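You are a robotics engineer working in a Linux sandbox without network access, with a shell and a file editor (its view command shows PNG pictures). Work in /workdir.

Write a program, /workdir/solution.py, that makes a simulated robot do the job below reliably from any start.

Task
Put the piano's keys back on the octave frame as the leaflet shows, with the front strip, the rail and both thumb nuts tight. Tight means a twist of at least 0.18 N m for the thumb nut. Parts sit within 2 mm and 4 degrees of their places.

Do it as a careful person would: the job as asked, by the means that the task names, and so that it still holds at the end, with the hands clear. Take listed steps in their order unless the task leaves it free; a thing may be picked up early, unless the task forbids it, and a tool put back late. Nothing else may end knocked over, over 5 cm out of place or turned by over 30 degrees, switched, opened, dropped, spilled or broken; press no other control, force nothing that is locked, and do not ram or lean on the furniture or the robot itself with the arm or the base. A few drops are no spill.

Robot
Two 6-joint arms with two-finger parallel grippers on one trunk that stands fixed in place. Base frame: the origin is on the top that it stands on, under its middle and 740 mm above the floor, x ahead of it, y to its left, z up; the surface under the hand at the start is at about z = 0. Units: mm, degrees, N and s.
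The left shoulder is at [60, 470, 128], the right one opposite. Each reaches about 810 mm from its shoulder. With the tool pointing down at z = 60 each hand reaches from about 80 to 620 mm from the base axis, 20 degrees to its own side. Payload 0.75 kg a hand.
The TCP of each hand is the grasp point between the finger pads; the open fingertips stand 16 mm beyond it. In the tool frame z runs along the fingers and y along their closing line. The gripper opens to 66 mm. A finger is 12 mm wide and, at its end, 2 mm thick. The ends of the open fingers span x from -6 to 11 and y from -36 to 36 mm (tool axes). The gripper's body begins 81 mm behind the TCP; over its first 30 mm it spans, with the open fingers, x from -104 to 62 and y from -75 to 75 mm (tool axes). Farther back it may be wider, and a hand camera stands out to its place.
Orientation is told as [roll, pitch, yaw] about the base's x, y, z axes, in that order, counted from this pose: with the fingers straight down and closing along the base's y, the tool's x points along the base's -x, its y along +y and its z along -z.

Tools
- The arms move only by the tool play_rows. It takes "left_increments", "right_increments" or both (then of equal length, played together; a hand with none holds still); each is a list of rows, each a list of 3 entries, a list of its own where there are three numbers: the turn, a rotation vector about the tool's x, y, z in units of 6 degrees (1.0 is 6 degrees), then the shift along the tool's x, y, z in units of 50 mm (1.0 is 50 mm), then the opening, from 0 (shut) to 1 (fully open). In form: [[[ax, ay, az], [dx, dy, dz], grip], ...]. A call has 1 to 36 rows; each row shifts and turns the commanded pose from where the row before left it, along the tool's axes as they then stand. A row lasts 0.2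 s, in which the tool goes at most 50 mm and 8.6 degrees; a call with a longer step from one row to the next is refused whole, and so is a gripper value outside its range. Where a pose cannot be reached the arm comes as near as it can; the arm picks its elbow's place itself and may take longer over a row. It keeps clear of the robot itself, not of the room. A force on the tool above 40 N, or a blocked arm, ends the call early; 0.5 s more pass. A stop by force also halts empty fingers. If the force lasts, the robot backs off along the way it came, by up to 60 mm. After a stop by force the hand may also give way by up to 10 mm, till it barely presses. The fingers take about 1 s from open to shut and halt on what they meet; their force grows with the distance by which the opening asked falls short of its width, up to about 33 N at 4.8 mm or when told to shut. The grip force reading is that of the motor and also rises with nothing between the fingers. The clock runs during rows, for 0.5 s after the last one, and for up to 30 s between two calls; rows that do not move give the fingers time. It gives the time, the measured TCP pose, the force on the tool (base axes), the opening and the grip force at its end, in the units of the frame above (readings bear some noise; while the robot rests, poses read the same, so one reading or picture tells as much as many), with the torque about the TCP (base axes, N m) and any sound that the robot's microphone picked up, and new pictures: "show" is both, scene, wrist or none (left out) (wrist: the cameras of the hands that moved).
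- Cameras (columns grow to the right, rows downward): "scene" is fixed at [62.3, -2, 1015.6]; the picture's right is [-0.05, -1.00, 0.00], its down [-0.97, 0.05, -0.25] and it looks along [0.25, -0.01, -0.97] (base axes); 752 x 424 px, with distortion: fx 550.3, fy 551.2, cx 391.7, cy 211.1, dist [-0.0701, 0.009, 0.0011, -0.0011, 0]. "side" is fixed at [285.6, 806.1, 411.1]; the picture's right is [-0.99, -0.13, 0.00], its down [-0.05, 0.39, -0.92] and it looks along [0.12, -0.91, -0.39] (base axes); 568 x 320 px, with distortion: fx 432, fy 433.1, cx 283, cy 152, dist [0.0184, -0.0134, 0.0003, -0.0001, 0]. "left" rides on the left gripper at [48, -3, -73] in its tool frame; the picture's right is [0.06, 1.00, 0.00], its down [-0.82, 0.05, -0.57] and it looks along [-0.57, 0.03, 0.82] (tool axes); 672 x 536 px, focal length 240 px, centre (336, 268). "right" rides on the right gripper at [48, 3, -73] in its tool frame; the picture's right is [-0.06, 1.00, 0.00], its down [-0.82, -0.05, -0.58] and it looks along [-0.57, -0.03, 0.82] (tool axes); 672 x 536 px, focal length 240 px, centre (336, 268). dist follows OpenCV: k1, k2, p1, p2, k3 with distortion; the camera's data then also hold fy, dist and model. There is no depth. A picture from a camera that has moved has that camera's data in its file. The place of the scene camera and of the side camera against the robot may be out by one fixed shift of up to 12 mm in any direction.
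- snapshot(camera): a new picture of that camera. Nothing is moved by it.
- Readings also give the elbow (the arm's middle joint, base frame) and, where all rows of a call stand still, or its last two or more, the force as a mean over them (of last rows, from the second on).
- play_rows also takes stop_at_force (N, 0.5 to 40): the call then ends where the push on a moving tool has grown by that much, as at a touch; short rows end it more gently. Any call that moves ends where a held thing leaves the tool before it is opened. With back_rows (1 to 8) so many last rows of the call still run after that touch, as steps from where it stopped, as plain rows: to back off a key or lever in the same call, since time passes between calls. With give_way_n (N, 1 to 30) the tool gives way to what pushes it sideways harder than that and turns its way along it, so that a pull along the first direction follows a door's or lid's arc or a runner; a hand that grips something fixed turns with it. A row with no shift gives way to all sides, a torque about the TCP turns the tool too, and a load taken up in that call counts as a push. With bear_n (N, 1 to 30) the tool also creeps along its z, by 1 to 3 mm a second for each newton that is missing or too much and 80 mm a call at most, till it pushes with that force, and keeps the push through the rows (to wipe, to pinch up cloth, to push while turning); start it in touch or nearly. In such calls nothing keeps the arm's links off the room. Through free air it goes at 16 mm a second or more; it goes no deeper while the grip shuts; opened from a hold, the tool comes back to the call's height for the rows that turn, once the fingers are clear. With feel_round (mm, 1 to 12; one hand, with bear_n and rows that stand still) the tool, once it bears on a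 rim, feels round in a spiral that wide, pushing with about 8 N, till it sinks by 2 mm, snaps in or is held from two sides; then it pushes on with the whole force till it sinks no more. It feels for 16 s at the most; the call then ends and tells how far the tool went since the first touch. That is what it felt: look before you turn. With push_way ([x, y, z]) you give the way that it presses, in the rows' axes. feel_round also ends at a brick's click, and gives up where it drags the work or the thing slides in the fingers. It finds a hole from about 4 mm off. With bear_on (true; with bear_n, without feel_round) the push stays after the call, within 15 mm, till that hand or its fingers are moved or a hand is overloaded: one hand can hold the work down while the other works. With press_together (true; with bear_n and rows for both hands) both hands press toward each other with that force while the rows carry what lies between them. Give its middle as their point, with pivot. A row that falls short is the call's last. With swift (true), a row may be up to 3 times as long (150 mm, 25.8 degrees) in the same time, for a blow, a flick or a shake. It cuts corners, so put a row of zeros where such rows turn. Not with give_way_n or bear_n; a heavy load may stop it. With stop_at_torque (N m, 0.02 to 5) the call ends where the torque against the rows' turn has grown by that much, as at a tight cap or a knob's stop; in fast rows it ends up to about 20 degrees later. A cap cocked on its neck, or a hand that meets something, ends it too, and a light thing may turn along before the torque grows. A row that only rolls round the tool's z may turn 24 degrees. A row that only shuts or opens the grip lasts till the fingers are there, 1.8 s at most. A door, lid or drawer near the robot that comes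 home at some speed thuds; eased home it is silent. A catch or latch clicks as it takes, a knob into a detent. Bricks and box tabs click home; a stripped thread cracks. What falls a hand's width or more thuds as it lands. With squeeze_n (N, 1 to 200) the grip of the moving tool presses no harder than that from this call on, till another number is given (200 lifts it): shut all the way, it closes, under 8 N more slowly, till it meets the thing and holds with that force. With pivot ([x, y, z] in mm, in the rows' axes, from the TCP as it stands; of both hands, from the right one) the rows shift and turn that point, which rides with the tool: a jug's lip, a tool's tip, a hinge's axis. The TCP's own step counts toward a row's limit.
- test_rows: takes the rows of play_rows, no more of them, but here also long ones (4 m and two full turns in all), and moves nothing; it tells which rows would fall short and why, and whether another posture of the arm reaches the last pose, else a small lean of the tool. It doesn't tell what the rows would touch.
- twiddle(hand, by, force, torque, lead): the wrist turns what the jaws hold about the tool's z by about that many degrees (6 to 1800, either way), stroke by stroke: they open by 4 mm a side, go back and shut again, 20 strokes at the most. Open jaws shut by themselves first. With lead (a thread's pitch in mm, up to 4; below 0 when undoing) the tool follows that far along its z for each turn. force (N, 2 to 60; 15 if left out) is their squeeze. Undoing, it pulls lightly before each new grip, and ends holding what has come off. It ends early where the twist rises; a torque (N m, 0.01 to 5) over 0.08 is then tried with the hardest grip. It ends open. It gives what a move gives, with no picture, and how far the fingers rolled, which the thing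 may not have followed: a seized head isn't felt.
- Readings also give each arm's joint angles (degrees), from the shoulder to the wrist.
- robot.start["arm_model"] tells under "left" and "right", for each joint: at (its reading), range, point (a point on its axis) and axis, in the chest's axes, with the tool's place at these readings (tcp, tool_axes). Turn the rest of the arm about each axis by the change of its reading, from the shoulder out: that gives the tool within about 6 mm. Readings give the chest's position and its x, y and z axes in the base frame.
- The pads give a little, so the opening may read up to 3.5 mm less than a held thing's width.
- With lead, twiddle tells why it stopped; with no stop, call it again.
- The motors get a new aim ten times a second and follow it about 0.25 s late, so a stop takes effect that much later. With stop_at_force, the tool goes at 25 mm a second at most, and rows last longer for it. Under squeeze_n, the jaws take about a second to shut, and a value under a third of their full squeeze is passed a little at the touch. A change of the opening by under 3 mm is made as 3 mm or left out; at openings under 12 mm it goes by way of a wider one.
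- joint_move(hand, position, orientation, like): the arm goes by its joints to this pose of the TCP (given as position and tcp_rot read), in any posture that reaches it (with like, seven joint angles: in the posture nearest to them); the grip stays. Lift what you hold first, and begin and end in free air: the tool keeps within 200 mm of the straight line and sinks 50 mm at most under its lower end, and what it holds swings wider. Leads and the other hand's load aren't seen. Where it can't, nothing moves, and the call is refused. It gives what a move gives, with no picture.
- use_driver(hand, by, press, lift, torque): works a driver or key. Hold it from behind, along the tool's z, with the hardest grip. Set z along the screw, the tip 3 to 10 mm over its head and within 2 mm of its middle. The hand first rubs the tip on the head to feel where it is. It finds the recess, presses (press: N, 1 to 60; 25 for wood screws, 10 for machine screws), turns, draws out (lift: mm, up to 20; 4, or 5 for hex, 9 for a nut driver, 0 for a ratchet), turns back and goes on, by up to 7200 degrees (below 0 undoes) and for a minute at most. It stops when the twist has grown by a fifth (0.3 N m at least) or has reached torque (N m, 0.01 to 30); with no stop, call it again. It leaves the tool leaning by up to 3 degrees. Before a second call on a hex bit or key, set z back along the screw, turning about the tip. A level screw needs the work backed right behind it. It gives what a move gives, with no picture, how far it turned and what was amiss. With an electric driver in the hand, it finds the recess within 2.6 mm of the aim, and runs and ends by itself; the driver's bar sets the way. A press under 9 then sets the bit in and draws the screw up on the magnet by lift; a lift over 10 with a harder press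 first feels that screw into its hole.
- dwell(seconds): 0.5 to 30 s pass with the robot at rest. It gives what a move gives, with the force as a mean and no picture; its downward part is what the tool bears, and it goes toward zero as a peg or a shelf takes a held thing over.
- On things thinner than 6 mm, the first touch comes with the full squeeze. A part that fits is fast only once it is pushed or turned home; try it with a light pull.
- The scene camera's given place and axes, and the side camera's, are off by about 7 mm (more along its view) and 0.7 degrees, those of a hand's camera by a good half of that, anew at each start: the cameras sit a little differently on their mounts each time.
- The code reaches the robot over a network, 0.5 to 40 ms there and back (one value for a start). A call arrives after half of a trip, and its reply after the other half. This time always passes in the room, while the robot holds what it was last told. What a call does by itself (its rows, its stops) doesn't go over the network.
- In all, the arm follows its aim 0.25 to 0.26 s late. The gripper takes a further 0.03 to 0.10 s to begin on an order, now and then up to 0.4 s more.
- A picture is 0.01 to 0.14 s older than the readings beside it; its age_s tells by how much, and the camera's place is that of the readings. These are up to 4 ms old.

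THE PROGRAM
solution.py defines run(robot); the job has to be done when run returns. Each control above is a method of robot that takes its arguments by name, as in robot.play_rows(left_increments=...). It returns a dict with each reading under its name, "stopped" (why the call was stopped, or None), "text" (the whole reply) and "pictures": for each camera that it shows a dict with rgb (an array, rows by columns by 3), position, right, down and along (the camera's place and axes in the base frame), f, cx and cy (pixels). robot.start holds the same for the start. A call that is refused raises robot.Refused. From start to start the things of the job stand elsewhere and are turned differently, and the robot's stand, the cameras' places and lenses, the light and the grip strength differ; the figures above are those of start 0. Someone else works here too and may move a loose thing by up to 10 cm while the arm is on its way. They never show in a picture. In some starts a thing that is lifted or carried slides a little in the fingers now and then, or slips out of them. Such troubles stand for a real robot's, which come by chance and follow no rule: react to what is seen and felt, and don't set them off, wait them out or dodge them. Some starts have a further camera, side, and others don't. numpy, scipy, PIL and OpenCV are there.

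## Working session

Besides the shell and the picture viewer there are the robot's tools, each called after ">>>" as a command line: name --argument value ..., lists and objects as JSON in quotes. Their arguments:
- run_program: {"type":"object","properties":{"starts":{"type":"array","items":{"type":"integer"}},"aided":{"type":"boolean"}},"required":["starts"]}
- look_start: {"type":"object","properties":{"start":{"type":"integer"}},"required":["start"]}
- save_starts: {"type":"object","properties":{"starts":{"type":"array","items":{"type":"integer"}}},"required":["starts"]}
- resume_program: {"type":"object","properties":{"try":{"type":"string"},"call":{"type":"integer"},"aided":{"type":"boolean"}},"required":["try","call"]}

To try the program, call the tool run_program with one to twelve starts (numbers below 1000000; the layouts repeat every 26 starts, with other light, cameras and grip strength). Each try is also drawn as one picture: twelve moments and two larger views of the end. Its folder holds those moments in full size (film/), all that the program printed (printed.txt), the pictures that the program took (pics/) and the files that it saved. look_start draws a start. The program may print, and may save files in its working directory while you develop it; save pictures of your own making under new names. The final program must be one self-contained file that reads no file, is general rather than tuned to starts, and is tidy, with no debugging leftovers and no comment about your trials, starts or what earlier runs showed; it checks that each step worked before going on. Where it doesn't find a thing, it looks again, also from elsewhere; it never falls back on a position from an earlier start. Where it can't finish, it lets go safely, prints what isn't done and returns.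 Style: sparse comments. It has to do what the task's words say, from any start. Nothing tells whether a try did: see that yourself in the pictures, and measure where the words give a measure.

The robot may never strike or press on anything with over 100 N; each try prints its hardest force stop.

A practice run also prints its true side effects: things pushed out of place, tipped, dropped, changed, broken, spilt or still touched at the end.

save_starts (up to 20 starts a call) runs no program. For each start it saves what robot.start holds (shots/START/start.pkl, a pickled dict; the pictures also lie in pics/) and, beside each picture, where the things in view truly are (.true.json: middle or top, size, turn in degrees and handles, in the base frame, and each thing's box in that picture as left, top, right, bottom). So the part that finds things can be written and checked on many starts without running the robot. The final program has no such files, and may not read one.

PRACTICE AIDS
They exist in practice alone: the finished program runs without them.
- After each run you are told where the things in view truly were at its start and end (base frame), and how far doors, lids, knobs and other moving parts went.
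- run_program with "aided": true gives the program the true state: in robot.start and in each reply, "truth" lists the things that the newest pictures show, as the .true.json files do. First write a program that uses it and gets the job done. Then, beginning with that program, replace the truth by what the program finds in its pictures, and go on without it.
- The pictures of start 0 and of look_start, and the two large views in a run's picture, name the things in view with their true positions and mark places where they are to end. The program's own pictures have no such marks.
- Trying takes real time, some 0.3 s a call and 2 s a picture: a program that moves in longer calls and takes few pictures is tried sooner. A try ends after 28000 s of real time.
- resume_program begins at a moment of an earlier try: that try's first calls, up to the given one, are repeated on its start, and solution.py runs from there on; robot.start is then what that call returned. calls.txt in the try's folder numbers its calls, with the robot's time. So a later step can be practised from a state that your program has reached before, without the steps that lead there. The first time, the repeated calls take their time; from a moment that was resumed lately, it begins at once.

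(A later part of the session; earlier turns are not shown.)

```bash
cd /workdir && cat src/a_geometry.py src/b_arm.py
```

```text
"""Puts a piano octave back together with two arms and their hand cameras.

A model of the frame and the parts is fitted to the edges in each picture. That
gives the parts' poses and the arms' true joint angles, and steers each part onto
its pins. Units: mm and degrees.
"""
import copy
import itertools

import cv2
import numpy as np
from scipy.linalg import block_diag
from scipy.optimize import linear_sum_assignment
from scipy.spatial.transform import Rotation


class Trouble(Exception):
    """A step did not work out."""


# ---------------------------------------------------------------- poses

def pose(p=(0, 0, 0), rotation=np.eye(3)):
    T = np.eye(4)
    T[:3, :3], T[:3, 3] = rotation, p
    return T


def shift(x=0.0, y=0.0, z=0.0):
    return pose((x, y, z))


def rotvec(v):
    return Rotation.from_rotvec(v, degrees=True).as_matrix()


def turn(x=0.0, y=0.0, z=0.0):
    return pose(rotation=rotvec((x, y, z)))


def angles(rotation):
    return Rotation.from_matrix(rotation[:3, :3]).as_rotvec(degrees=True)


def heading(T):
    return np.degrees(np.arctan2(T[1, 0], T[0, 0]))


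def apply(T, points):
    return np.asarray(points, float) @ T[:3, :3].T + T[:3, 3]


def nudged(T, twist, centre):
    """T shifted, and turned about centre, along the base axes."""
    return pose(centre + twist[:3], rotvec(twist[3:])) @ pose(-centre) @ T


inv, norm = np.linalg.inv, np.linalg.norm
DOWN = turn(y=180)


# ---------------------------------------------------------------- the things

# Colour, and how much its hue and its lightness vary.
PAINTS = {
    'mat': (50, 84, 55, 0.1, 0.45), 'table': (115, 150, 185, 0.06, 0.3),
    'finger': (55, 55, 58, 0.07, 0.5), 'felt': (145, 42, 45, 0.18, 0.35),
    'plate': (80, 77, 80, 0.06, 0.45), 'plate side': (32, 30, 30, 0.1, 0.3),
    'wood': (226, 205, 162, 0.05, 0.17), 'wood side': (125, 104, 62, 0.1, 0.3),
    'white': (233, 233, 226, 0.045, 0.16), 'white side': (155, 155, 150, 0.06, 0.3),
    'black': (50, 49, 48, 0.07, 0.3), 'hole': (45, 35, 20, 0.1, 0.4),
    'brass': (135, 103, 6, 0.2, 0.35), 'brass side': (70, 60, 5, 0.2, 0.35),
    'brown': (150, 100, 72, 0.11, 0.4), 'brown side': (85, 47, 17, 0.1, 0.3),
    'steel': (180, 182, 178, 0.05, 0.3),
    'C': (200, 70, 70, 0.1, 0.2), 'D': (230, 145, 95, 0.1, 0.2), 'E': (222, 195, 75, 0.1, 0.2),
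    'F': (90, 162, 95, 0.1, 0.2), 'G': (75, 112, 190, 0.1, 0.2), 'A': (125, 85, 172, 0.1, 0.2),
    'B': (215, 155, 185, 0.1, 0.2)}
PAINT = {name: i for i, name in enumerate(PAINTS)}
COLOURS = np.log(np.array(list(PAINTS.values()))[:, :3] + 25.0)
DISTINCT = ~np.eye(len(PAINTS), dtype=bool)
for first, second in ('wood', 'wood side'), ('white side', 'wood side'), ('mat', 'plate side'), ('mat', 'brass side'):
    DISTINCT[PAINT[first], PAINT[second]] = DISTINCT[PAINT[second], PAINT[first]] = False
# Edges between dark paints are often lost in gloss or shade, so they say less about a match.
TELLING = np.where(np.maximum.outer(COLOURS.max(1), COLOURS.max(1)) > np.log(160), 1, 0.3)
TELLING[PAINT['plate'], PAINT['plate side']] = TELLING[PAINT['plate side'], PAINT['plate']] = 0.1
PLATE, WOOD, WHITE = ('plate', 'plate side'), ('wood', 'wood side'), ('white', 'white side')


class Shape:
    """Boxes (x0, x1, y0, y1, z0, z1) and upright cylinders (x, y, r, z0, z1),
    each followed by the paints of its top and its sides."""

    def __init__(self, boxes, cylinders=()):
        self.boxes = np.sort(np.reshape([b[:6] for b in boxes], (-1, 3, 2)), axis=2)
        self.cylinders = np.reshape([c[:5] for c in cylinders], (-1, 5))
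        self.paints = np.array([[PAINT[p] for p in s[-2:]] for s in (*boxes, *cylinders)])
        solids = [self.box_edges(box) for box in self.boxes] + [self.rims(*c) for c in self.cylinders]
        self.solids = [edges[:, :3] for edges in solids]
        self.points, self.ways, lengths = np.split(np.vstack(solids), [3, 6], axis=1)
        # Points with low lots are used first, so short edges get more than their share.
        self.lots = np.arange(len(lengths)) * 0.618034 % 1 * np.where(lengths[:, 0] < 30, 0.45, 1)
        self.low, self.high = self.points.min(0), self.points.max(0)
        self.centre = (self.low + self.high) / 2

    @staticmethod
    def box_edges(box):
        """Rows of point, direction and length of its edge."""
        rows = []
        for axis, length in enumerate(np.ptp(box, axis=1)):
            lines = list(box)
            lines[axis] = np.linspace(*box[axis], 2 * int(length / 1.2) + 3)[1::2]
            points = np.moveaxis(np.stack(np.meshgrid(*lines, indexing='ij'), -1), axis, 2).reshape(-1, 3)
            rows.append(np.c_[points, np.tile([*np.eye(3)[axis], length], (len(points), 1))])
        return np.vstack(rows)

    @staticmethod
    def rims(x, y, r, *levels):
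        a = np.tile(np.linspace(0, 2 * np.pi, int(5 * r) + 2, endpoint=False), 2)
        return np.c_[x + r * np.cos(a), y + r * np.sin(a), np.repeat(levels, len(a) // 2),
                     -np.sin(a), np.cos(a), 0 * a, 6.3 * r + 0 * a]

    def cast(self, T, eye, rays):
        """Depth and paint of what each ray meets, with the shape at pose T."""
        depth, paint = np.full(len(rays), np.inf), np.zeros(len(rays), int)
        eye, rays = apply(inv(T), eye), rays @ T[:3, :3]
        rays = np.where(abs(rays) < 1e-9, 1e-9, rays)
        a, b = (self.low - 0.2 - eye) / rays, (self.high + 0.2 - eye) / rays
        near = np.minimum(a, b).max(1) < np.maximum(a, b).min(1)
        if not near.any():
            return depth, paint
        d = rays[near].T
        a, b = ((self.boxes[..., k] - eye)[..., None] / d for k in (0, 1))
        enter, leave = np.minimum(a, b), np.maximum(a, b).min(1)
        x, y, r, z0, z1 = (self.cylinders - [*eye[:2], 0, eye[2], eye[2]]).T[..., None]
        slope, middle = d[0] ** 2 + d[1] ** 2, d[0] * x + d[1] * y
        half = np.sqrt(np.maximum(middle ** 2 - slope * (x * x + y * y - r * r), 0))
        wall = np.vstack([enter[:, :2].max(1), (middle - half) / slope])
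        lid = np.vstack([enter[:, 2], np.minimum(z0 / d[2], z1 / d[2])])
        leave = np.vstack([leave, np.minimum((middle + half) / slope, np.maximum(z0 / d[2], z1 / d[2]))])
        hit = np.maximum(wall, lid)
        hit[(hit >= leave) | (hit < 0)] = np.inf
        first = hit.argmin(0), np.arange(d.shape[1])
        depth[near] = hit[first]
        sideways = wall[first] > lid[first]
        if abs(T[2, 1]) > 0.7:
            sideways = ~sideways
        paint[near] = self.paints[first[0], sideways.astype(int)]
        return depth, paint

    def distance(self, points):
        """From the nearest of these points."""
        p = points[:, None]
        x, y, r, z0, z1 = self.cylinders.T
        to_boxes = np.maximum(self.boxes[..., 0] - p, p - self.boxes[..., 1])
        to_cylinders = np.dstack([np.hypot(p[..., 0] - x, p[..., 1] - y) - r,
                                  np.maximum(z0 - p[..., 2], p[..., 2] - z1)])
        return min(norm(d.clip(0), axis=2).min(initial=np.inf) for d in (to_boxes, to_cylinders))


# Frame coordinates: x to the back, y to the left, z from the table.
MAT_TOP, PLATE_TOP, FELT_TOP, BACK_PIN_TOP, FRONT_PIN_TOP = 12.0, 25.7, 36.2, 62.5, 46.0
BLOCK_TOP, POST_TOP, STUD_TOP = 47.9, 57.0, 82.5
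BACK_PINS_X, STUD_X, STUD_Y, SLOT_X = 93.1, 66.3, 104.0, -102.8
NOTES = 'C', 'C#', 'D', 'D#', 'E', 'F', 'F#', 'G', 'G#', 'A', 'A#', 'B'
PIN_Y = dict(zip(NOTES, [75.2 - 14.1 * i for i in range(5)] + [5 - 13.41 * i for i in range(7)]))
WHITES = 'CDEFGAB'
HEAD_Y = {note: (3 - i) * 23.5 - PIN_Y[note] for i, note in enumerate(WHITES)}
DOT_X = -168.6


def frame_shape():
    boxes = [(-113.1, 113.9, -117.7, 117.7, MAT_TOP, PLATE_TOP, *PLATE)]
    cylinders = []
    for x in (-71.45, -16.5, 93.3):
        boxes += [(x - 10.9, x + 10.9, -85.7, 85.7, PLATE_TOP, 34.2, *WOOD),
                  (x - 8.75, x + 8.75, -84.7, 84.7, 34.2, FELT_TOP, 'felt', 'felt')]
    for s in (-1, 1):
        boxes += [(x0, x1, s * y0, s * y1, PLATE_TOP, BLOCK_TOP, *PLATE) for x0, x1, y0, y1 in
                  ((-112.4, -88.3, 106.6, 115.7), (-112.4, -110, 96.4, 106.6), (-95.6, -88.3, 96.4, 106.6))]
        cylinders += [(STUD_X, s * STUD_Y, 8.5, PLATE_TOP, POST_TOP, *PLATE),
                      (STUD_X, s * STUD_Y, 2.8, POST_TOP, STUD_TOP, 'steel', 'steel')]
    return Shape(boxes, cylinders)


def white_shape(note):
    """Like every key, with its origin under the hole for the back pin."""
    y, w = HEAD_Y[note], 6.6 if note in 'CDE' else 6.3
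    return Shape([(-184.7, -134.5, y - 11.3, y + 11.3, 0, 18.2, *WOOD),
                  (-134.5, 15, -w, w, 0, 18.2, *WOOD),
                  (-185.7, -184.7, y - 11.3, y + 11.3, 0, 18.2, *WHITE),
                  (-186.2, -134.5, y - 11.3, y + 11.3, 18.2, 19.8, *WHITE),
                  (-134.5, -44.9, -w, w, 18.2, 19.8, *WHITE)],
                 [(0, 0, 2.25, 18, 18.22, 'hole', 'hole'), (DOT_X, y, 8.3, 19.6, 19.82, note, note)])


SHAPES = {note: white_shape(note) for note in WHITES}
SHAPES.update(
    frame=frame_shape(),
    black=Shape([(-132.7, 15, -6.2, 6.2, 0, 18.2, *WOOD),
                 (-132.4, -47.6, -5.5, 5.5, 18.2, 18.6, 'black', 'black'),
                 (-129.6, -46.8, -4.4, 4.4, 18.6, 31.2, 'black', 'black')],
                [(0, 0, 2.25, 18, 18.22, 'hole', 'hole')]),
    strip=Shape([(-105.8, 105.8, -5.8, 5.8, 0, 25.8, 'brown', 'brown side')]),
    rail=Shape([(-116, 116, -14, 14, 2, 14.1, *PLATE)],
               [(x, 0, 3.3, 13.9, 14.12, 'hole', 'hole') for x in (-STUD_Y, STUD_Y)]),
    nut=Shape([], [(0, 0, 7.5, 0, 6.6, 'brass side', 'brass side'), (0, 0, 14, 6.6, 16.9, 'brass', 'brass side'),
                   (0, 0, 12.7, 16.9, 18, 'brass', 'brass'), (0, 0, 3.2, 17.8, 18.02, 'hole', 'hole')]))
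PINS = Shape([(x - 2, x + 2, -78, 78, FELT_TOP, top, 'steel', 'steel')
              for x, top in ((-71.4, FRONT_PIN_TOP), (-16.4, FRONT_PIN_TOP), (BACK_PINS_X, BACK_PIN_TOP))])


class Part:
    def __init__(self, kind, place):
        self.kind = kind
        self.place = place      # its pose in the base, or in its carrier
        self.carrier = None     # an arm or the frame
        self.misfits = np.zeros(len(WHITES))    # how unlike each white key it has looked

    @property
    def shape(self):
        return SHAPES[self.kind]

    @property
    def pose(self):
        return self.place if self.carrier is None else self.carrier.pose @ self.place

    @property
    def centre(self):
        return apply(self.pose, self.shape.centre)

    def attach(self, carrier):
        T = self.pose
        self.carrier = carrier
        self.place = T if carrier is None else inv(carrier.pose) @ T


# ---------------------------------------------------------------- the arms

FINGER_TIP, FULL_GAP = 16.0, 66.0
TIP = np.array([5, 0, FINGER_TIP])
JOINTS = [0, 1, 3, 4, 5, 6]
EASY_POSTURE = 40, 10, 80, 0, 90, 40
JOINT_MARGIN = np.array([4, 3, 8, 4, 3, 3])
DEAD_BAND = 0.25, 0.55, 0.4, 0.15, 0.15, 0.2


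def camera_pose(picture):
    axes = np.array([picture['right'], picture['down'], picture['along']]).T
    return pose(picture['position'], Rotation.from_matrix(axes).as_matrix())


class Arm:
    """One arm. Poses are true ones: those of the joint readings plus their offsets."""

    def __init__(self, robot, side):
        self.robot, self.side = robot, side
        self.sign = 1 if side == 'left' else -1
        start = robot.start
        model = start['arm_model'][side]
        self.chest = pose(start['chest position'], np.array(start['chest axes']).T)
        self.axes, self.pivots, self.zero, self.limits = (
            np.array(model[key], float)[JOINTS] for key in ('axis', 'point', 'at', 'range'))
        self.axes /= norm(self.axes, axis=1, keepdims=True)
        self.home = pose(model['tcp'], Rotation.from_matrix(np.array(model['tool_axes']).T).as_matrix())
        self.offset = np.zeros(6)
        self.read(start)
        self.command = self.q.copy()
        self.opening = 1.0
        self.read_mount = inv(self.forward(self.q)[0]) @ camera_pose(start['pictures'][side])
        self.mount = self.read_mount
        self.last_seen = self.pose
        # Each joint stops short of its aim by a sag, and by a dead band against its way.
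        self.lag = np.c_[np.zeros(6), DEAD_BAND]
        self.lag_doubt = np.tile(np.diag([0.1, 0.03]), (6, 1, 1))

    def forward(self, q):
        """The tool's pose, and its shift and turn for a degree of each joint."""
        T, axes, pivots = self.chest, [], []
        for axis, pivot, R in zip(self.axes, self.pivots, rotvec(self.axes * (q - self.zero)[:, None])):
            axes.append(T[:3, :3] @ axis)
            pivots.append(apply(T, pivot))
            T = T @ pose(pivot - R @ pivot, R)
        T = T @ self.home
        return T, np.c_[np.radians(np.cross(axes, T[:3, 3] - pivots)), axes].T

    def inverse(self, goal, q):
        q = np.array(q, float)
        for _ in range(40):
            T, J = self.forward(q)
            step = np.linalg.solve(J, np.r_[goal[:3, 3] - T[:3, 3], angles(goal @ inv(T))])
            size = abs(step).max()
            q += step * min(1, 15 / max(size, 1e-9))
            if size < 1e-3:
                return q
        return None

    def read(self, reply):
        R = Rotation.from_euler('xyz', reply[self.side + '_tcp_rot'], degrees=True).as_matrix()
        q = np.array(reply[self.side + '_joint angles'])[JOINTS]
        fine = self.inverse(pose(reply[self.side + '_position'], R) @ DOWN, q)
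        self.q = q if fine is None else fine
        self.gap = reply[self.side + '_finger_gap']

    @property
    def pose(self):
        return self.forward(self.q + self.offset)[0]

    def reach(self, goal, margins=1):
        """The joint readings that put the tool at this pose, or None."""
        q = self.inverse(goal, EASY_POSTURE)
        if q is None:
            return None
        q = (q - self.offset + 180) % 360 - 180
        room = np.minimum(q - self.limits[:, 0], self.limits[:, 1] - q)
        return q if (room > JOINT_MARGIN * margins).all() else None

    def move(self, *goals, step=30, **how):
        """Takes the tool along straight lines through these poses, and eases into the last."""
        path = [self.q]
        for goal in goals:
            first, last = path[-1], self.reach(goal)
            if last is None:
                raise Trouble(f'the {self.side} arm cannot reach {goal[:3, 3].round()}')
            start = self.forward(first + self.offset)[0][:3, 3]
            count = int(max(norm(goal[:3, 3] - start) / step, norm(last - first) / 10)) + 1
            shares = np.arange(1, count + 1) / count
            if goal is goals[-1]:
                shares = np.r_[0, shares][:-1]
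                shares = np.r_[shares[1:], 1 - (1 - shares[-1]) * np.array([0.6, 0.3, 0.1, 0])]
            for t in shares:
                q = first + t * (last - first) + self.offset
                T = pose(start + t * (goal[:3, 3] - start), self.forward(q)[0][:3, :3])
                straight = self.inverse(T, q)
                path.append((q if straight is None else straight) - self.offset)
        return self.follow(path[1:], **how)

    def follow(self, path, touching=False, **how):
        """Aims beyond each posture of the path by the joints' lag, and learns that lag."""
        start, way, aims = self.q, np.zeros(6), []
        for before, q in zip([start] + path, path):
            way = np.clip(way + (q - before) / 0.05, -1, 1)
            aims.append(q + self.lag[:, 0] + self.lag[:, 1] * way)
        reply = self.play(aims + aims[-1:], **how)
        self.lag_doubt += np.diag([1e-3 + (norm(self.q - start) / 60) ** 2, 1e-4])
        if not touching:
            beyond = self.command - self.q - self.lag[:, 0]
            way = np.where((abs(way) < 1) & (abs(beyond) > self.lag[:, 1]), np.sign(beyond), way)
            h = np.c_[np.ones(6), way]
            surprise = self.command - self.q - (h * self.lag).sum(1)
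            spread = np.einsum('jab,jb->ja', self.lag_doubt, h)
            gain = spread / ((h * spread).sum(1, keepdims=True) + 0.006) * (abs(way[:, None]) == 1)
            self.lag += gain * surprise[:, None]
            self.lag[:, 1] = self.lag[:, 1].clip(0.03, 1.2)
            self.lag_doubt -= gain[:, :, None] * spread[:, None]
        return reply

    def play(self, aims, gap=None, **how):
        self.opening = self.opening if gap is None else gap / FULL_GAP
        rows, T = [], self.forward(self.command)[0]
        for aim in aims:
            goal = self.forward(aim)[0]
            parts = int(max(norm(angles(inv(T) @ goal)) / 8.4, norm(goal[:3, 3] - T[:3, 3]) / 48)) + 1
            for left in range(parts, 0, -1):
                step = inv(T) @ goal
                turning, shifting = angles(step) / left, step[:3, 3] / left
                rows.append([(turning / 6).tolist(), (shifting / 50).tolist(), self.opening])
                T = T @ pose(shifting, rotvec(turning))
        reply = self.send(rows, **how)
        self.command = aims[-1]
        return reply

    def send(self, rows, **how):
        for i in range(0, len(rows), 36):
            reply = self.robot.play_rows(**{self.side + '_increments': rows[i:i + 36]}, **how)
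            self.read(reply)
            if reply['stopped'] or 'out of reach' in reply['text']:
                self.command = self.q.copy()
                raise Trouble(f'the {self.side} arm stopped: {reply["stopped"] or "out of reach"}')
        return reply

    def roll(self, angle, step=20):
        """Turns the tool about its z by the last joint alone. Returns the torque that this leaves."""
        count = int(abs(angle) / step) + 1
        turns = [angle / count / 6] * count + [0] * 3
        reply = self.send([[[0, 0, float(t)], [0, 0, 0], self.opening] for t in turns])
        self.command = self.command - [0, 0, 0, 0, 0, angle]
        return -self.pose[:3, 2] @ reply[self.side + '_torque']

    def steer(self, point, aside, yaw, drop=0.0):
        """A small step down. The wrist alone, whose joints stick least, adds a shift of the
        point and a turn about it."""
        tool, J = self.forward(self.q + self.offset)
        moves = J[:3] + np.radians(np.cross(J[3:].T, point - tool[:3, 3])).T
        step = np.linalg.solve(J, [0, 0, -drop, 0, 0, 0])
        step[3:] += np.linalg.solve(np.vstack([moves[:2], J[5]])[:, 3:], [*aside[:2], yaw])
        count = int(abs(drop) / 4) + 1
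        self.play([self.command + step * (i + 1) / count for i in range(count)])

    def set_fingers(self, gap, **how):
        self.play([self.command] * 2, gap=gap, **how)
```

```bash
cd /workdir && cat src/g_job.py
```

```text
# ---------------------------------------------------------------- the job

# Where the left hand looks from: x, y, z and pitch. The right hand's places mirror these.
LOOKOUTS = (280, 130, 300, 0), (215, 270, 250, 0), (300, 60, 230, 0), (350, 260, 290, -12), (220, 400, 230, 0)
FINGER_LOOKOUTS = (70, 230, 150, 25), (40, 200, 120, 30), (60, 150, 110, 25)
PARKED = 220, 330, 200, 0
MOVED = 8, 8, 0.1, 0.05, 0.05, 4


# The strip and the rail go in with the end under the camera first.
TILTS = {'strip': 2.3, 'rail': 1.3}


def gates(kind):
    """Where a part meets something on its way down: x on the part, the height over its seat,
    the best x and y, and the leeway in x and y."""
    back_pin, front_pin, keys = BACK_PIN_TOP - FELT_TOP, FRONT_PIN_TOP - FELT_TOP, SHAPES['C'].high[2]
    slot, stud = BLOCK_TOP - PLATE_TOP, STUD_TOP - POST_TOP
    return np.array({
        'black': [(0, back_pin, 0, 0, 0.9, 0.8), (-130, keys, 0, 0, 9, 0.6), (-110, front_pin, 0, 0, 9, 0.8)],
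        'white': [(0, back_pin, 0, 0, 0.9, 0.8), (-180, keys, 0, -1.2, 9, 1.7), (-165, front_pin, 0, -0.2, 9, 0.8)],
        'strip': [(-103, slot, 3, 0, 2, 0.8), (103, slot, -0.8, 0, 1.1, 0.9)],
        'rail': [(-STUD_Y, stud, 0, 0, 0.7, 0.7), (STUD_Y, stud, 0, 0, 9, 0.7)],
        'nut': [(0, stud - 12, 0, 0, 0.7, 0.7)]}['white' if kind in WHITES else kind], float)


class Job:
    def __init__(self, robot):
        self.robot = robot
        self.arms = [Arm(robot, side) for side in ('left', 'right')]
        self.scene = Scene(self.arms)
        self.frame = self.scene.frame
        self.busy = None

    # ---- moving

    def load(self, arm):
        return next((p for p in self.scene.parts if p.carrier is arm), None)

    def travel(self, arm, goal, **how):
        """Up, across and down. Near the trunk the hand does not turn."""
        if self.busy not in (None, arm):
            other, self.busy = self.busy, None
            self.go(other, PARKED)
        self.busy = arm
        load = self.load(arm)
        points = apply(load.place, load.shape.points) if load else TIP[None]
        ends = []
        for T in (arm.pose, goal):
            T = shift(z=max(CARRY - apply(T, points)[:, 2].min(), 0)) @ T
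            ends.append([T] + [shift(x=200 - T[0, 3]) @ T] * bool(norm(T[:2, 3]) < 190))
        way = ends[0] + ends[1][::-1] + [goal]
        arm.move(*[T for T, before in zip(way, [arm.pose] + way) if T is goal or norm(T - before) > 0.1], **how)

    def go(self, arm, lookout, **how):
        x, y, z, pitch = lookout
        self.travel(arm, shift(x, arm.sign * y, z) @ turn(y=pitch) @ DOWN, **how)

    # ---- looking

    def view(self, arm):
        return View(arm, self.robot.snapshot(camera=arm.side)['pictures'][arm.side])

    def calibrate(self, arm):
        for lookout in FINGER_LOOKOUTS:
            self.go(arm, lookout, gap=FULL_GAP)
            if calibrate_mount(self.view(arm)):
                return
        raise Trouble(f'the {arm.side} camera does not show the fingers')

    def survey(self, arm, lookout):
        self.go(arm, lookout, gap=FULL_GAP)
        view = self.view(arm)
        match = self.scene.mat and self.scene.fit(view)
        if match and match.get(self.frame, 1) > GOOD_MATCH or find_frame(self.scene, view):
            find_mat(self.scene, view)
            find_parts(self.scene, view)

    def prepare(self):
        self.busy = self.arms[1]
        for arm in self.arms:
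            self.calibrate(arm)
            for lookout in LOOKOUTS[:2]:
                self.survey(arm, lookout)

    def locate(self, kind, seat):
        """The loose part of this kind that lies nearest to the seat."""
        goal = apply(self.frame.pose @ seat, SHAPES[kind].centre)
        for lookout, arm in itertools.product(LOOKOUTS[2:] + LOOKOUTS[:2], self.arms):
            loose = [p for p in self.scene.parts if p.kind == kind and p.carrier is None]
            if loose:
                return min(loose, key=lambda p: norm(p.centre - goal))
            self.survey(arm, lookout)
        raise Trouble('it is nowhere to be seen')

    def sight(self, arm, part, spreads):
        """Measures a loose part from close by."""
        view = self.view(arm)
        built = [self.frame] + [p for p in self.scene.parts if p.carrier is self.frame]
        if all(self.scene.fit(v, {part: spreads}).get(part, 0) < GOOD_MATCH for v in (view, view.without(built))):
            self.scene.parts.remove(part)
            find_parts(self.scene, view, 170)
            raise Trouble('it is not where it was')
        kind = part.kind
        name_keys(self.scene, view)
        if part.kind != kind:
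            raise Trouble('it is another key')

    def watch(self, arm, part, spreads=HELD):
        """Measures the held part. Returns whether the frame was made out as well."""
        view = self.view(arm)
        match = self.scene.fit(view, {part: spreads}, rough=spreads is not HELD)
        if min(match.get(part, 0), match.get(self.frame, 0)) < GOOD_MATCH:
            match = self.scene.fit(view, {part: SLID})
        if match.get(part, 0) < GOOD_MATCH:
            raise Trouble('the held part is not as expected')
        return match.get(self.frame, 0) > GOOD_MATCH

    def sight_seat(self, arm, part, spreads=HELD):
        if not self.watch(arm, part, spreads):
            raise Trouble('the frame is not where it was')

    # ---- handling

    def pick(self, arm, part, grip):
        width, _, depth = HOLDS[part.kind]
        self.travel(arm, shift(z=55) @ part.pose @ grip, gap=width + 16)
        self.sight(arm, part, MOVED)
        for _ in range(3):
            gap, room = opening_for(self.scene, part.pose @ grip, part)
            arm.move(*(shift(z=depth + z) @ part.pose @ grip for z in (30, 14)), gap=gap)
            self.sight(arm, part, LYING)
            arm.move(shift(z=depth + 14) @ part.pose @ grip, part.pose @ grip, step=12)
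            self.sight(arm, part, LYING)
            off = apply(inv(part.pose @ grip) @ arm.pose, TIP) - TIP
            if (abs(off) < [2.5 if part.kind == 'nut' else 5, 3, 2]).all():
                break
        else:
            raise Trouble('the fingers do not get round it')
        arm.set_fingers(0)
        if not width - 4 < arm.gap < width + 2:
            raise Trouble('the fingers missed it')
        part.attach(arm)
        # The pads square the part up.
        across = part.place[:3, 1] * np.sign(part.place[1, 1])
        part.place = nudged(part.place, np.r_[0, 0, 0, np.degrees(np.cross(across, [0, 1, 0]))], TIP)
        part.place[1, 3] = 0

    def let_go(self, arm, part, carrier, place):
        arm.set_fingers(HOLDS[part.kind][0] + 7)
        part.carrier, part.place = carrier, place
        arm.move(shift(z=45) @ arm.pose, step=10)

    def put_down(self, arm, part, spot):
        self.travel(arm, shift(z=30) @ spot @ inv(part.place))
        self.watch(arm, part, JUST_TAKEN)
        arm.move(shift(z=8) @ spot @ inv(part.place), step=8)
        self.watch(arm, part)
        arm.move(shift(z=-0.5) @ spot @ inv(part.place), step=4, touching=True)
        self.let_go(arm, part, None, shift(*(part.pose - spot)[:2, 3]) @ spot)

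    def lower(self, arm, part, seat, bias):
        """Steers the part down through its gates. Returns whether it got through."""
        table = gates(part.kind)
        marks, levels, aims, leeway = table[:, :1] * [1, 0, 0], table[:, 1], table[:, 2:4] + bias, table[:, 4:]
        stance = pose(marks[0]) @ shift(*aims[0]) @ turn(y=-TILTS.get(part.kind, 0)) @ pose(-marks[0])

        def tool_at(height):
            return shift(z=height) @ self.frame.pose @ seat @ stance @ inv(part.place)

        def misses():
            off = apply(inv(self.frame.pose @ seat) @ part.pose, marks) - marks
            return off[:, 2], off[:, :2] - aims

        self.travel(arm, tool_at(levels[0] + 24))
        self.sight_seat(arm, part, JUST_TAKEN)
        for _ in range(3):
            arm.move(tool_at(levels[0] + 24), tool_at(levels[0] + 9), step=12)
            self.sight_seat(arm, part)
            if abs(misses()[1][0]).max() < 2.2:
                break
        gap = HOLDS[part.kind][0] + 7
        floor = next(h for h in range(99) if finger_room(self.scene, tool_at(h), gap, part) > 0.4)
        if part.kind == 'nut':
            floor = 7
        pressed, held = 0, part.place
        for _ in range(25):
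            heights, off = misses()
            clearance = heights - levels
            ahead = clearance > -2.5
            self.note(part, heights, off[[0, -1]].ravel(), pressed, floor)
            if not ahead.any() or heights[0] < floor + 0.7:
                arm.steer(part.centre, (0, 0), 0, max(heights[0] - floor, 0))
                return clearance.max() < 1 or part.kind != 'strip'
            if pressed > 10 or abs(angles(part.place @ inv(held))[1]) > 2.5:
                return False
            astray = (clearance > -1) & (abs(off) > leeway).any(1)
            drop = min(4 + max(clearance[ahead].min() - 2, 0), heights[0] - floor,
                       (clearance - 2)[astray].min(initial=99))
            drop = drop * (drop > 0.7)
            along = off[np.where(ahead, clearance, 99).argmin(), 0] * (0.7 if ahead[0] or part.kind == 'strip' else 0.2)
            across = off[:, 1] * np.where(ahead, 0.7, 0.2)
            span = marks[-1, 0] - marks[0, 0]
            yaw = np.degrees((across[0] - across[-1]) / span) if span else 0
            aside = -(self.frame.pose @ seat)[:3, :2] @ [along, across[0]]
            arm.steer(apply(part.pose, marks[0]), aside, yaw, drop)
            self.sight_seat(arm, part)
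            pressed = max(0, pressed + (misses()[0] - heights)[0] + drop - 0.3)
        return False

    def note(self, *a):
        pass

    def insert(self, arm, part, seat):
        for bias in (0, 0), (0, 0), (0.8, 0), (-0.8, 0), (0, 0.7), (0, -0.7):
            if self.lower(arm, part, seat, bias):
                return
        raise Trouble('it does not go down')

    def tighten(self, arm, part):
        for _ in range(4):
            reply = self.robot.twiddle(hand=arm.side, by=1800, force=15, torque=0.3, lead=1.0)
            arm.read(reply)
            if reply['stopped']:
                break
        arm.command = arm.q.copy()

    def check(self, arm, part, seat):
        match = self.scene.fit(self.view(arm), {part: JUST_SEATED}).get(part, 0)
        ends = gates(part.kind)[:, :1] * [1, 0, 0]
        off = apply(inv(seat) @ part.place, ends) - ends
        self.note(part, 'check', round(match, 2), off)
        if match < GOOD_MATCH or (abs(off) > [2, 3, {'strip': 12, 'rail': 7}.get(part.kind, 3)]).any():
            raise Trouble('it is not in its seat')
        part.place = seat

    def advance(self, kind, seat):
        """Takes a part of this kind one step nearer to the seat. Returns whether it is there."""
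        part = self.locate(kind, seat)
        arm, grip, goal, final = plan(self.scene, part, seat)
        self.pick(arm, part, grip)
        if not final:
            self.put_down(arm, part, goal)
            return False
        seat = min(alike(kind, seat), key=lambda T: norm(self.frame.pose @ T - goal))
        self.insert(arm, part, seat)
        if kind == 'nut':
            self.tighten(arm, part, seat)
        self.let_go(arm, part, self.frame, seat)
        self.check(arm, part, seat)
        return True

    def recover(self):
        arm = self.busy
        part = self.load(arm)
        if part and arm.gap < HOLDS[part.kind][0] - 4:
            self.scene.parts.remove(part)
        elif part:
            raise Trouble('still holding')
        if arm.opening == 0:
            arm.set_fingers(arm.gap + 8)

    def install(self, kind, seat):
        for _ in range(6):
            try:
                if self.advance(kind, seat):
                    return
            except Trouble as trouble:
                if 'nowhere' in str(trouble) or 'in its seat' in str(trouble):
                    raise
                self.recover()
        raise Trouble('too many tries')


def run(robot):
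    job = Job(robot)
    job.prepare()
    for name, kind, seat in seats():
        job.install(kind, seat)
    job.go(job.busy, PARKED)
```

```bash
cd /workdir && cat src/c_view.py src/d_scene.py
```

```text
# ---------------------------------------------------------------- pictures

# The outline of a finger as its camera sees it: (x, y beyond the pad, z) in the tool's axes.
FINGER = np.array([(-36, 12, -70), (-36, 8.5, -50), (0.1, -0.1, 15.2), (10.1, 0.2, 16.2),
                   (18, 23.4, -29.5), (25, 23.4, -40), (25, 300, -40), (-36, 300, -70)])
FINGER_EDGES = np.array([(FINGER[3], (15, 14.5, -12)), (FINGER[2], FINGER[3]), ((-6, 1.6, -1), FINGER[2])])


class View:
    def __init__(self, arm, picture):
        self.arm = arm
        q = arm.inverse(camera_pose(picture) @ inv(arm.read_mount), arm.q)
        if q is not None:
            arm.q = q
        self.T = arm.pose @ arm.mount
        self.f, self.middle = picture['f'], np.array([picture['cx'] - 0.5, picture['cy'] + 0.2])
        rgb = picture['rgb'].astype(np.float32)
        self.size = np.array(rgb.shape[1::-1])
        self.log = np.log(cv2.GaussianBlur(rgb, (0, 0), 0.7) + 25)
        self.light = cv2.GaussianBlur((rgb / 255) ** 1.5, (0, 0), 0.7)
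        self.gap = arm.gap
        self.mask_fingers()

    def mask_fingers(self):
        mask = np.zeros(self.size[::-1], np.uint8)
        for s in (-1, 1):
            finger = (FINGER + [0, self.gap / 2, 0]) * [1, s, 1]
            outline = self.project(finger, self.arm.mount)[0].astype(np.int32)
            cv2.fillPoly(mask, [outline], 1)
        mask[[0, -1]] = mask[:, [0, -1]] = 1
        self.clear = cv2.dilate(mask, np.ones((7, 7), np.uint8)) == 0

    def without(self, things):
        """This view with the things blanked out."""
        mask = self.clear.astype(np.uint8)
        for thing in things:
            camera = inv(thing.pose) @ self.T
            for uv, depth in (self.project(points, camera) for points in thing.shape.solids):
                if (depth > 10).any():
                    cv2.fillConvexPoly(mask, cv2.convexHull(uv[depth > 10].astype(np.int32)), 0)
        other = copy.copy(self)
        other.clear = mask > 0
        return other

    def project(self, points, T=None):
        c = apply(inv(self.T if T is None else T), points)
        return self.middle + self.f * c[:, :2] / np.maximum(c[:, 2:], 1), c[:, 2]

    def shows(self, uv):
        x, y = np.clip(uv, 0, self.size - 1).astype(int).T
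        return self.clear[y, x]

    def rays(self, uv):
        return np.c_[(uv - self.middle) / self.f, np.ones(len(uv))] @ self.T[:3, :3].T

    def colours(self, points):
        """The colour at each point of a grid, and whether it is in sight."""
        uv = self.project(points.reshape(-1, 3))[0]
        spots = uv.reshape(*points.shape[:2], 2).clip(-9, 9999).astype(np.float32)
        return cv2.remap(self.log, spots, None, cv2.INTER_LINEAR), self.shows(uv).reshape(points.shape[:2])

    def likeness(self, points, name):
        colours, shown = self.colours(points)
        off = colours - COLOURS[PAINT[name]]
        hue, light = PAINTS[name][3:]
        distance = ((off[..., ::2] - off[..., 1:2]) ** 2).sum(2) / hue ** 2 + (off.mean(2) / light) ** 2
        return (shown / (1 + (distance / 7) ** 2)).astype(np.float32)

    def outline(self, points, ways, T=None):
        """Pixels, edge normals, depths, pixels per mm, and how a point's shift moves its edge."""
        T = self.T if T is None else T
        uv, depth = self.project(points, T)
        along = (self.project(points + 0.1 * ways, T)[0] - uv) / 0.1
        scale = norm(along, axis=1) + 1e-9
        normal = along[:, ::-1] * [1, -1] / scale[:, None]
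        slope = np.c_[self.f * normal, -(normal * (uv - self.middle)).sum(1)] @ T[:3, :3].T
        return uv, normal, depth, scale, slope / np.maximum(depth, 1)[:, None]

    def gradients(self, image, uv, normal, steps):
        spots = (uv[:, None] + steps[:, None] * normal[:, None]
                 + np.array([-1.5, 0, 1.5])[:, None, None, None] * (normal[:, ::-1] * [1, -1])[:, None])
        spots = spots.reshape(3 * len(uv), -1, 2).astype(np.float32)
        values = cv2.remap(image, spots, None, cv2.INTER_LINEAR, borderMode=cv2.BORDER_REPLICATE)
        values = values.reshape(3, len(uv), -1, 3).mean(0)
        return values[:, 2:] - values[:, :-2]

    def edge_scores(self, uv, normal, paint_a, paint_b, steps):
        """How much the inner steps along each normal look like an edge from paint b to paint a."""
        hue = np.eye(3) - 0.7 / 3
        seen = self.gradients(self.log, uv, normal, steps) @ hue
        expected = (COLOURS[paint_a] - COLOURS[paint_b]) @ hue
        score = np.einsum('nkc,nc->nk', seen, expected / norm(expected, axis=1, keepdims=True))
        return score * np.maximum(score, 0) / (norm(seen, axis=2) + 1e-4)

    def find_edges(self, uv, normal, paint_a, paint_b, reach):
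        """How far along its normal each edge lies, and how clear it is."""
        steps, each = np.arange(-reach - 1.5, reach + 1.6, 0.5), np.arange(len(uv))
        score = self.edge_scores(uv, normal, paint_a, paint_b, steps)
        seen = self.gradients(self.light, uv, normal, steps)
        steps = steps[1:-1]
        k = (score * np.exp(-0.5 * (steps / reach) ** 2))[:, 2:-2].argmax(1) + 2
        strength = score[each, k]
        peak = np.einsum('nkc,nc->nk', seen, seen[each, k])
        for _ in range(2):
            k = k + (peak[each, k + 1] > peak[each, k]) - (peak[each, k - 1] > peak[each, k])
            k = np.clip(k, 1, len(steps) - 2)
        a, b, c = (peak[each, k + i] for i in (-1, 0, 1))
        found = steps[k] + 0.5 * np.clip(0.5 * (a - c) / np.minimum(a - 2 * b + c, -1e-12), -1, 1)
        return found, np.clip((strength - 0.015) / 0.06, 0, 1)

    def rough_step(self, uv, normal, paint_a, paint_b, J, doubt, reach=40):
        """Samples the doubt for the step that brings the most edges near their like."""
        scores = self.edge_scores(uv, normal, paint_a, paint_b, np.arange(-reach - 1, reach + 2))
        scores = np.tanh(scores / 0.2).astype(np.float32)
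        scores[:, [0, -1]] = 0
        root = np.linalg.cholesky(doubt)
        J = J @ root
        # Edges that alone tell of some direction count for more.
        leverage = (J * np.linalg.solve(J.T @ J + 100 * np.eye(len(root)), J.T).T).sum(1) ** 0.7
        draws = np.random.default_rng(0).normal(size=(1200, len(root)))
        draws[0] = 0

        def fittest(tries, blur):
            k = np.clip(np.round(J @ tries.T).astype(int) + reach, 0, 2 * reach)
            merit = leverage @ np.take_along_axis(cv2.GaussianBlur(scores, (15, 1), blur), k, 1)
            return tries[np.argsort(-merit / (1 + (tries ** 2).sum(1) / 150))[:12]]

        best = draws[:1]
        for spread, blur in ((1.5, 2.5), (0.8, 2.2), (0.4, 1.8), (0.2, 1.2)):
            best = fittest(best[np.arange(len(draws)) % len(best)] + spread * draws, blur)
        for way in np.tile(np.linalg.eigh(J.T @ J)[1].T[-6:], (2, 1)):
            best = fittest(best[0] + np.linspace(-4, 4, 161)[:, None] * way, 1.5)
        return root @ fittest(best[0] + 0.08 * draws, 0.8)[0]


def solve_edges(J, found, weight, prior, sofar, reach):
    """Robust least squares for the step that moves the model's edges onto the found ones."""
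    step = np.zeros(J.shape[1])
    noise = max(1.2, reach / 2)
    for i in range(7):
        width = max(0.5, reach / 1.5 / 1.3 ** i)
        w = weight / (1 + ((found - J @ step) / width) ** 2) ** 2 / noise ** 2
        information = J.T @ (J * w[:, None]) + prior
        step = np.linalg.solve(information, J.T @ (w * found) - prior @ sofar)
    return step, information, (abs(found - J @ step) < 1) * (weight > 0.1)


def twist_columns(slope, points, centre):
    return np.c_[slope, np.radians(np.cross(points - centre, slope))]


def calibrate_mount(view):
    """Finds where the camera sits on its hand, from the fingertips against the table."""
    points, ways = [], []
    for s in (-1, 1):
        for a, b in (FINGER_EDGES + [0, view.gap / 2, 0]) * [1, s, 1]:
            points.append(a + np.linspace(0.2, 0.8, 10)[:, None] * (b - a))
            ways.append(np.tile(s * (b - a) / norm(b - a), (10, 1)))
    points, ways = np.vstack(points), np.vstack(ways)
    start = view.arm.read_mount
    blue = view.log[..., 2] - 0.7 * view.log[..., 0]
    normal = view.outline(points, ways, start)[1]
    tries = np.mgrid[-13:13:21j, -13:13:21j, -13:13:21j].reshape(3, -1).T
    uv = view.project((points - tries[:, None]).reshape(-1, 3), start)[0].reshape(len(tries), -1, 2)
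    outside, inside = (blue[tuple(np.round(uv + d * normal).astype(int).T[::-1])] for d in (3, -3))
    x = np.r_[tries[(outside - inside).mean(0).argmax()], 0, 0, 0]
    prior = np.diag(np.array([4, 4, 4, 0.35, 0.35, 0.35]) ** -2.0) * 0.1
    table, finger = (np.full(len(points), PAINT[name]) for name in ('table', 'finger'))
    for reach in (5, 3, 2):
        mount = nudged(start, x, start[:3, 3])
        uv, normal, _, _, slope = view.outline(points, ways, mount)
        found, weight = view.find_edges(uv, normal, table, finger, reach)
        J = -twist_columns(slope, points, mount[:3, 3])
        step, _, good = solve_edges(J, found, weight, prior, x, reach)
        x += step
    if good.mean() < 0.7:
        return False
    view.arm.mount = nudged(start, x, start[:3, 3])
    return True


# ---------------------------------------------------------------- the model of the scene

# How far a part may be from where it is believed: shifts and turns in its carrier's axes.
LYING = 3, 3, 0.1, 0.05, 0.05, 2
STANDING = 0.3, 0.3, 0.01, 0.01, 0.01, 0.08
SEATED = 0.3, 0.3, 0.3, 0.2, 0.2, 0.15
HELD = 0.3, 0.2, 0.25, 0.3, 1.5, 0.2
JUST_TAKEN = 2, 0.6, 1.2, 0.7, 2, 0.5
SLID = 6, 1.5, 4, 2, 6, 1.5
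JUST_SEATED = 0.7, 0.7, 4, 2, 2, 0.3
GOOD_MATCH = 0.6
OFFSET_SPREAD = np.array([1, 1, 1, 3, 3, 3.0])


class Scene:
    def __init__(self, arms):
        self.arms = arms
        self.frame = Part('frame', shift(x=300))
        self.mat, self.green = None, np.zeros((0, 3))
        self.parts = []
        # Covariance of both arms' joint offsets and of the whole layout's x, y and heading.
        self.doubt = np.diag(np.r_[OFFSET_SPREAD, OFFSET_SPREAD, 100, 100, 30] ** 2)

    def missing(self, kind):
        kinds = WHITES if kind in WHITES else [kind]
        return sum(STOCK[k] for k in kinds) > sum(p.kind in kinds for p in self.parts)

    def on_mat(self, points, margin=0.0):
        if self.mat is None:
            return np.ones(len(points), bool)
        place, half = self.mat
        return (abs(apply(inv(place), points)[:, :2]) < half + margin).all(1)

    def cast(self, view, uv, things):
        """Depth, paint and thing (-1 for the ground) at these pixels."""
        eye, rays = view.T[:3, 3], view.rays(uv)
        fall = np.maximum(-rays[:, 2], 1e-3)
        mat = self.on_mat(eye + rays * ((eye[2] - MAT_TOP) / fall)[:, None])
        depth = (eye[2] - MAT_TOP * mat + 0.5) / fall
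        paint, owner = np.where(mat, PAINT['mat'], PAINT['table']), np.full(len(uv), -1)
        for i, thing in enumerate(things):
            d, p = thing.shape.cast(thing.pose, eye, rays)
            nearer = d < depth
            depth[nearer], paint[nearer], owner[nearer] = d[nearer], p[nearer], i
        return depth, paint, owner

    def edges(self, view, things):
        """Points on the edges that the picture should show."""
        poses = [thing.pose for thing in things]
        points = np.vstack([apply(T, t.shape.points) for t, T in zip(things, poses)])
        ways = np.vstack([t.shape.ways @ T[:3, :3].T for t, T in zip(things, poses)])
        owner = np.repeat(np.arange(len(things)), [len(t.shape.lots) for t in things])
        lots = np.concatenate([t.shape.lots for t in things])
        uv, normal, depth, scale, slope = view.outline(points, ways)
        k = np.flatnonzero((depth > 20) & view.shows(uv) & (scale > 0.2) & (lots < scale * 0.3))
        spots = uv[k] + np.array([0.3, -0.3, 1.7, -1.7])[:, None, None] * normal[k]
        met, paint, _ = (a.reshape(4, -1) for a in self.cast(view, spots.reshape(-1, 2), things))
        shown = ((abs(met[:2].min(0) - depth[k]) < 0.012 * depth[k])
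                 & DISTINCT[paint[0], paint[1]] & (paint[:2] == paint[2:]).all(0))
        k = k[shown]
        return points[k], slope[k], owner[k], (uv[k], normal[k], paint[0, shown], paint[1, shown])

    def things_for(self, view):
        return [self.frame] + [p for p in self.parts if p.carrier in (None, self.frame, view.arm)]

    def drift(self, arm):
        """The offsets change as the arm moves. Returns where they are in the covariance."""
        own = slice(0, 6) if arm is self.arms[0] else slice(6, 12)
        moved, keep = inv(arm.last_seen) @ arm.pose, np.ones(15)
        noise = 0.001 + (norm(moved[:3, 3]) + 3 * norm(angles(moved))) / 3e3
        keep[own] = np.sqrt(1 - noise / (noise + OFFSET_SPREAD ** 2))
        self.doubt *= np.outer(keep, keep)
        self.doubt[own, own] += np.diag((1 - keep[own] ** 2) * OFFSET_SPREAD ** 2)
        arm.offset = arm.offset * keep[own]
        arm.last_seen = arm.pose
        return own

    def fit(self, view, free=None, things=None, frame_shift=(0, 0, 0), rough=True, learn=True):
        """Moves the arm's offsets and the things until their edges lie on the picture's. Those in
        free may move by as much as it gives. Returns how well each thing in sight matches, 0 to 1."""
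        arm, frame, free = view.arm, self.frame, free or {}
        things = things or self.things_for(view)
        own = self.drift(arm)
        usual = {None: LYING, frame: SEATED, arm: HELD}
        spreads = [free.get(t, STANDING if t is frame else usual[t.carrier]) for t in things]
        doubt = block_diag(self.doubt, np.diag(np.ravel(spreads) ** 2))
        prior, x = inv(doubt), np.zeros(len(doubt))
        offsets, centre = [a.offset for a in self.arms], frame.centre
        places = {thing: thing.place for thing in things + self.parts}
        blocks = {thing: slice(15 + 6 * i, 21 + 6 * i) for i, thing in enumerate(things)}
        pivots = {t: TIP if t.carrier is arm else apply(t.place, t.shape.centre) for t in things}
        standing = np.array([thing.carrier is not arm for thing in things])

        def assume(x):
            for a, offset, change in zip(self.arms, offsets, (x[:6], x[6:12])):
                a.offset = offset + change
            layout = nudged(np.eye(4), np.r_[x[12:14], 0, 0, 0, x[14]], centre)
            for thing, place in places.items():
                if thing in blocks:
                    place = nudged(place, x[blocks[thing]], pivots[thing])
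                thing.place = place if thing.carrier else layout @ place
            view.T = arm.pose @ arm.mount
            return layout

        def linearised():
            assume(x)
            points, slope, owner, edges = self.edges(view, things)
            tool, joints = arm.forward(arm.q + arm.offset)
            J = np.zeros((len(points), len(x)))
            J[:, own] = -twist_columns(slope, points, tool[:3, 3]) @ joints * standing[owner, None]
            J[:, 12:15] = twist_columns(slope, points, centre)[:, [0, 1, 5]] * standing[owner, None]
            crosswise = np.zeros(len(points), bool)
            for i, thing in enumerate(things):
                k = owner == i
                crosswise[k] = np.greater(*abs(slope[k] @ thing.pose[:3, :3]).T[[0, 1]])
                T = thing.carrier.pose if thing.carrier else np.eye(4)
                J[k, blocks[thing]] = twist_columns(slope[k] @ T[:3, :3], apply(inv(T), points[k]), pivots[thing])
                if thing.carrier is frame:
                    J[k, blocks[frame]] = twist_columns(slope[k], points[k], frame.centre)
            return J, owner, crosswise, edges

        x[[15, 16, 20]] = frame_shift
        for thing in [None] * rough + [thing for thing in free if thing is not frame]:
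            J, owner, _, edges = linearised()
            k = np.flatnonzero(owner == things.index(thing) if thing else standing[owner])
            k, block = k[::len(k) // 400 + 1], blocks.get(thing, slice(0, 21))
            if len(k) > 10:
                x[block] += view.rough_step(*(e[k] for e in edges), J[k, block], doubt[block, block])
        for reach in (6, 4, 2.5, 2):
            J, owner, crosswise, edges = linearised()
            if len(J) < 12:
                assume(0 * x)
                return {}
            step, information, good = solve_edges(J, *view.find_edges(*edges, reach), prior, x, reach)
            x += step
        match, weight = {}, TELLING[edges[2], edges[3]]
        for i, thing in enumerate(things):
            its = np.array([t is thing or (t.carrier is thing and t not in free) for t in things])[owner] * weight
            if its.sum() >= 6:
                slack = 10 if thing is frame else 1
                ways = (0.2 + (good @ (its * k) + slack) / (its @ k + slack) for k in (crosswise, ~crosswise))
                match[thing] = min(good @ its / its.sum(), *ways)
        weight *= standing[owner]
        if good @ weight < 0.55 * weight.sum():
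            x[:15] = 0
            match = {thing: share for thing, share in match.items() if thing.carrier is arm}
        elif learn:
            self.doubt = inv(information)[:15, :15]
        for thing in things:
            if match.get(thing, 0) < GOOD_MATCH or (thing.carrier is frame and thing not in free):
                x[blocks[thing]] = 0
        x[17:20] = 0
        layout = assume(x)
        self.green = apply(layout, self.green)
        self.mat = self.mat and (layout @ self.mat[0], self.mat[1])
        return match
```

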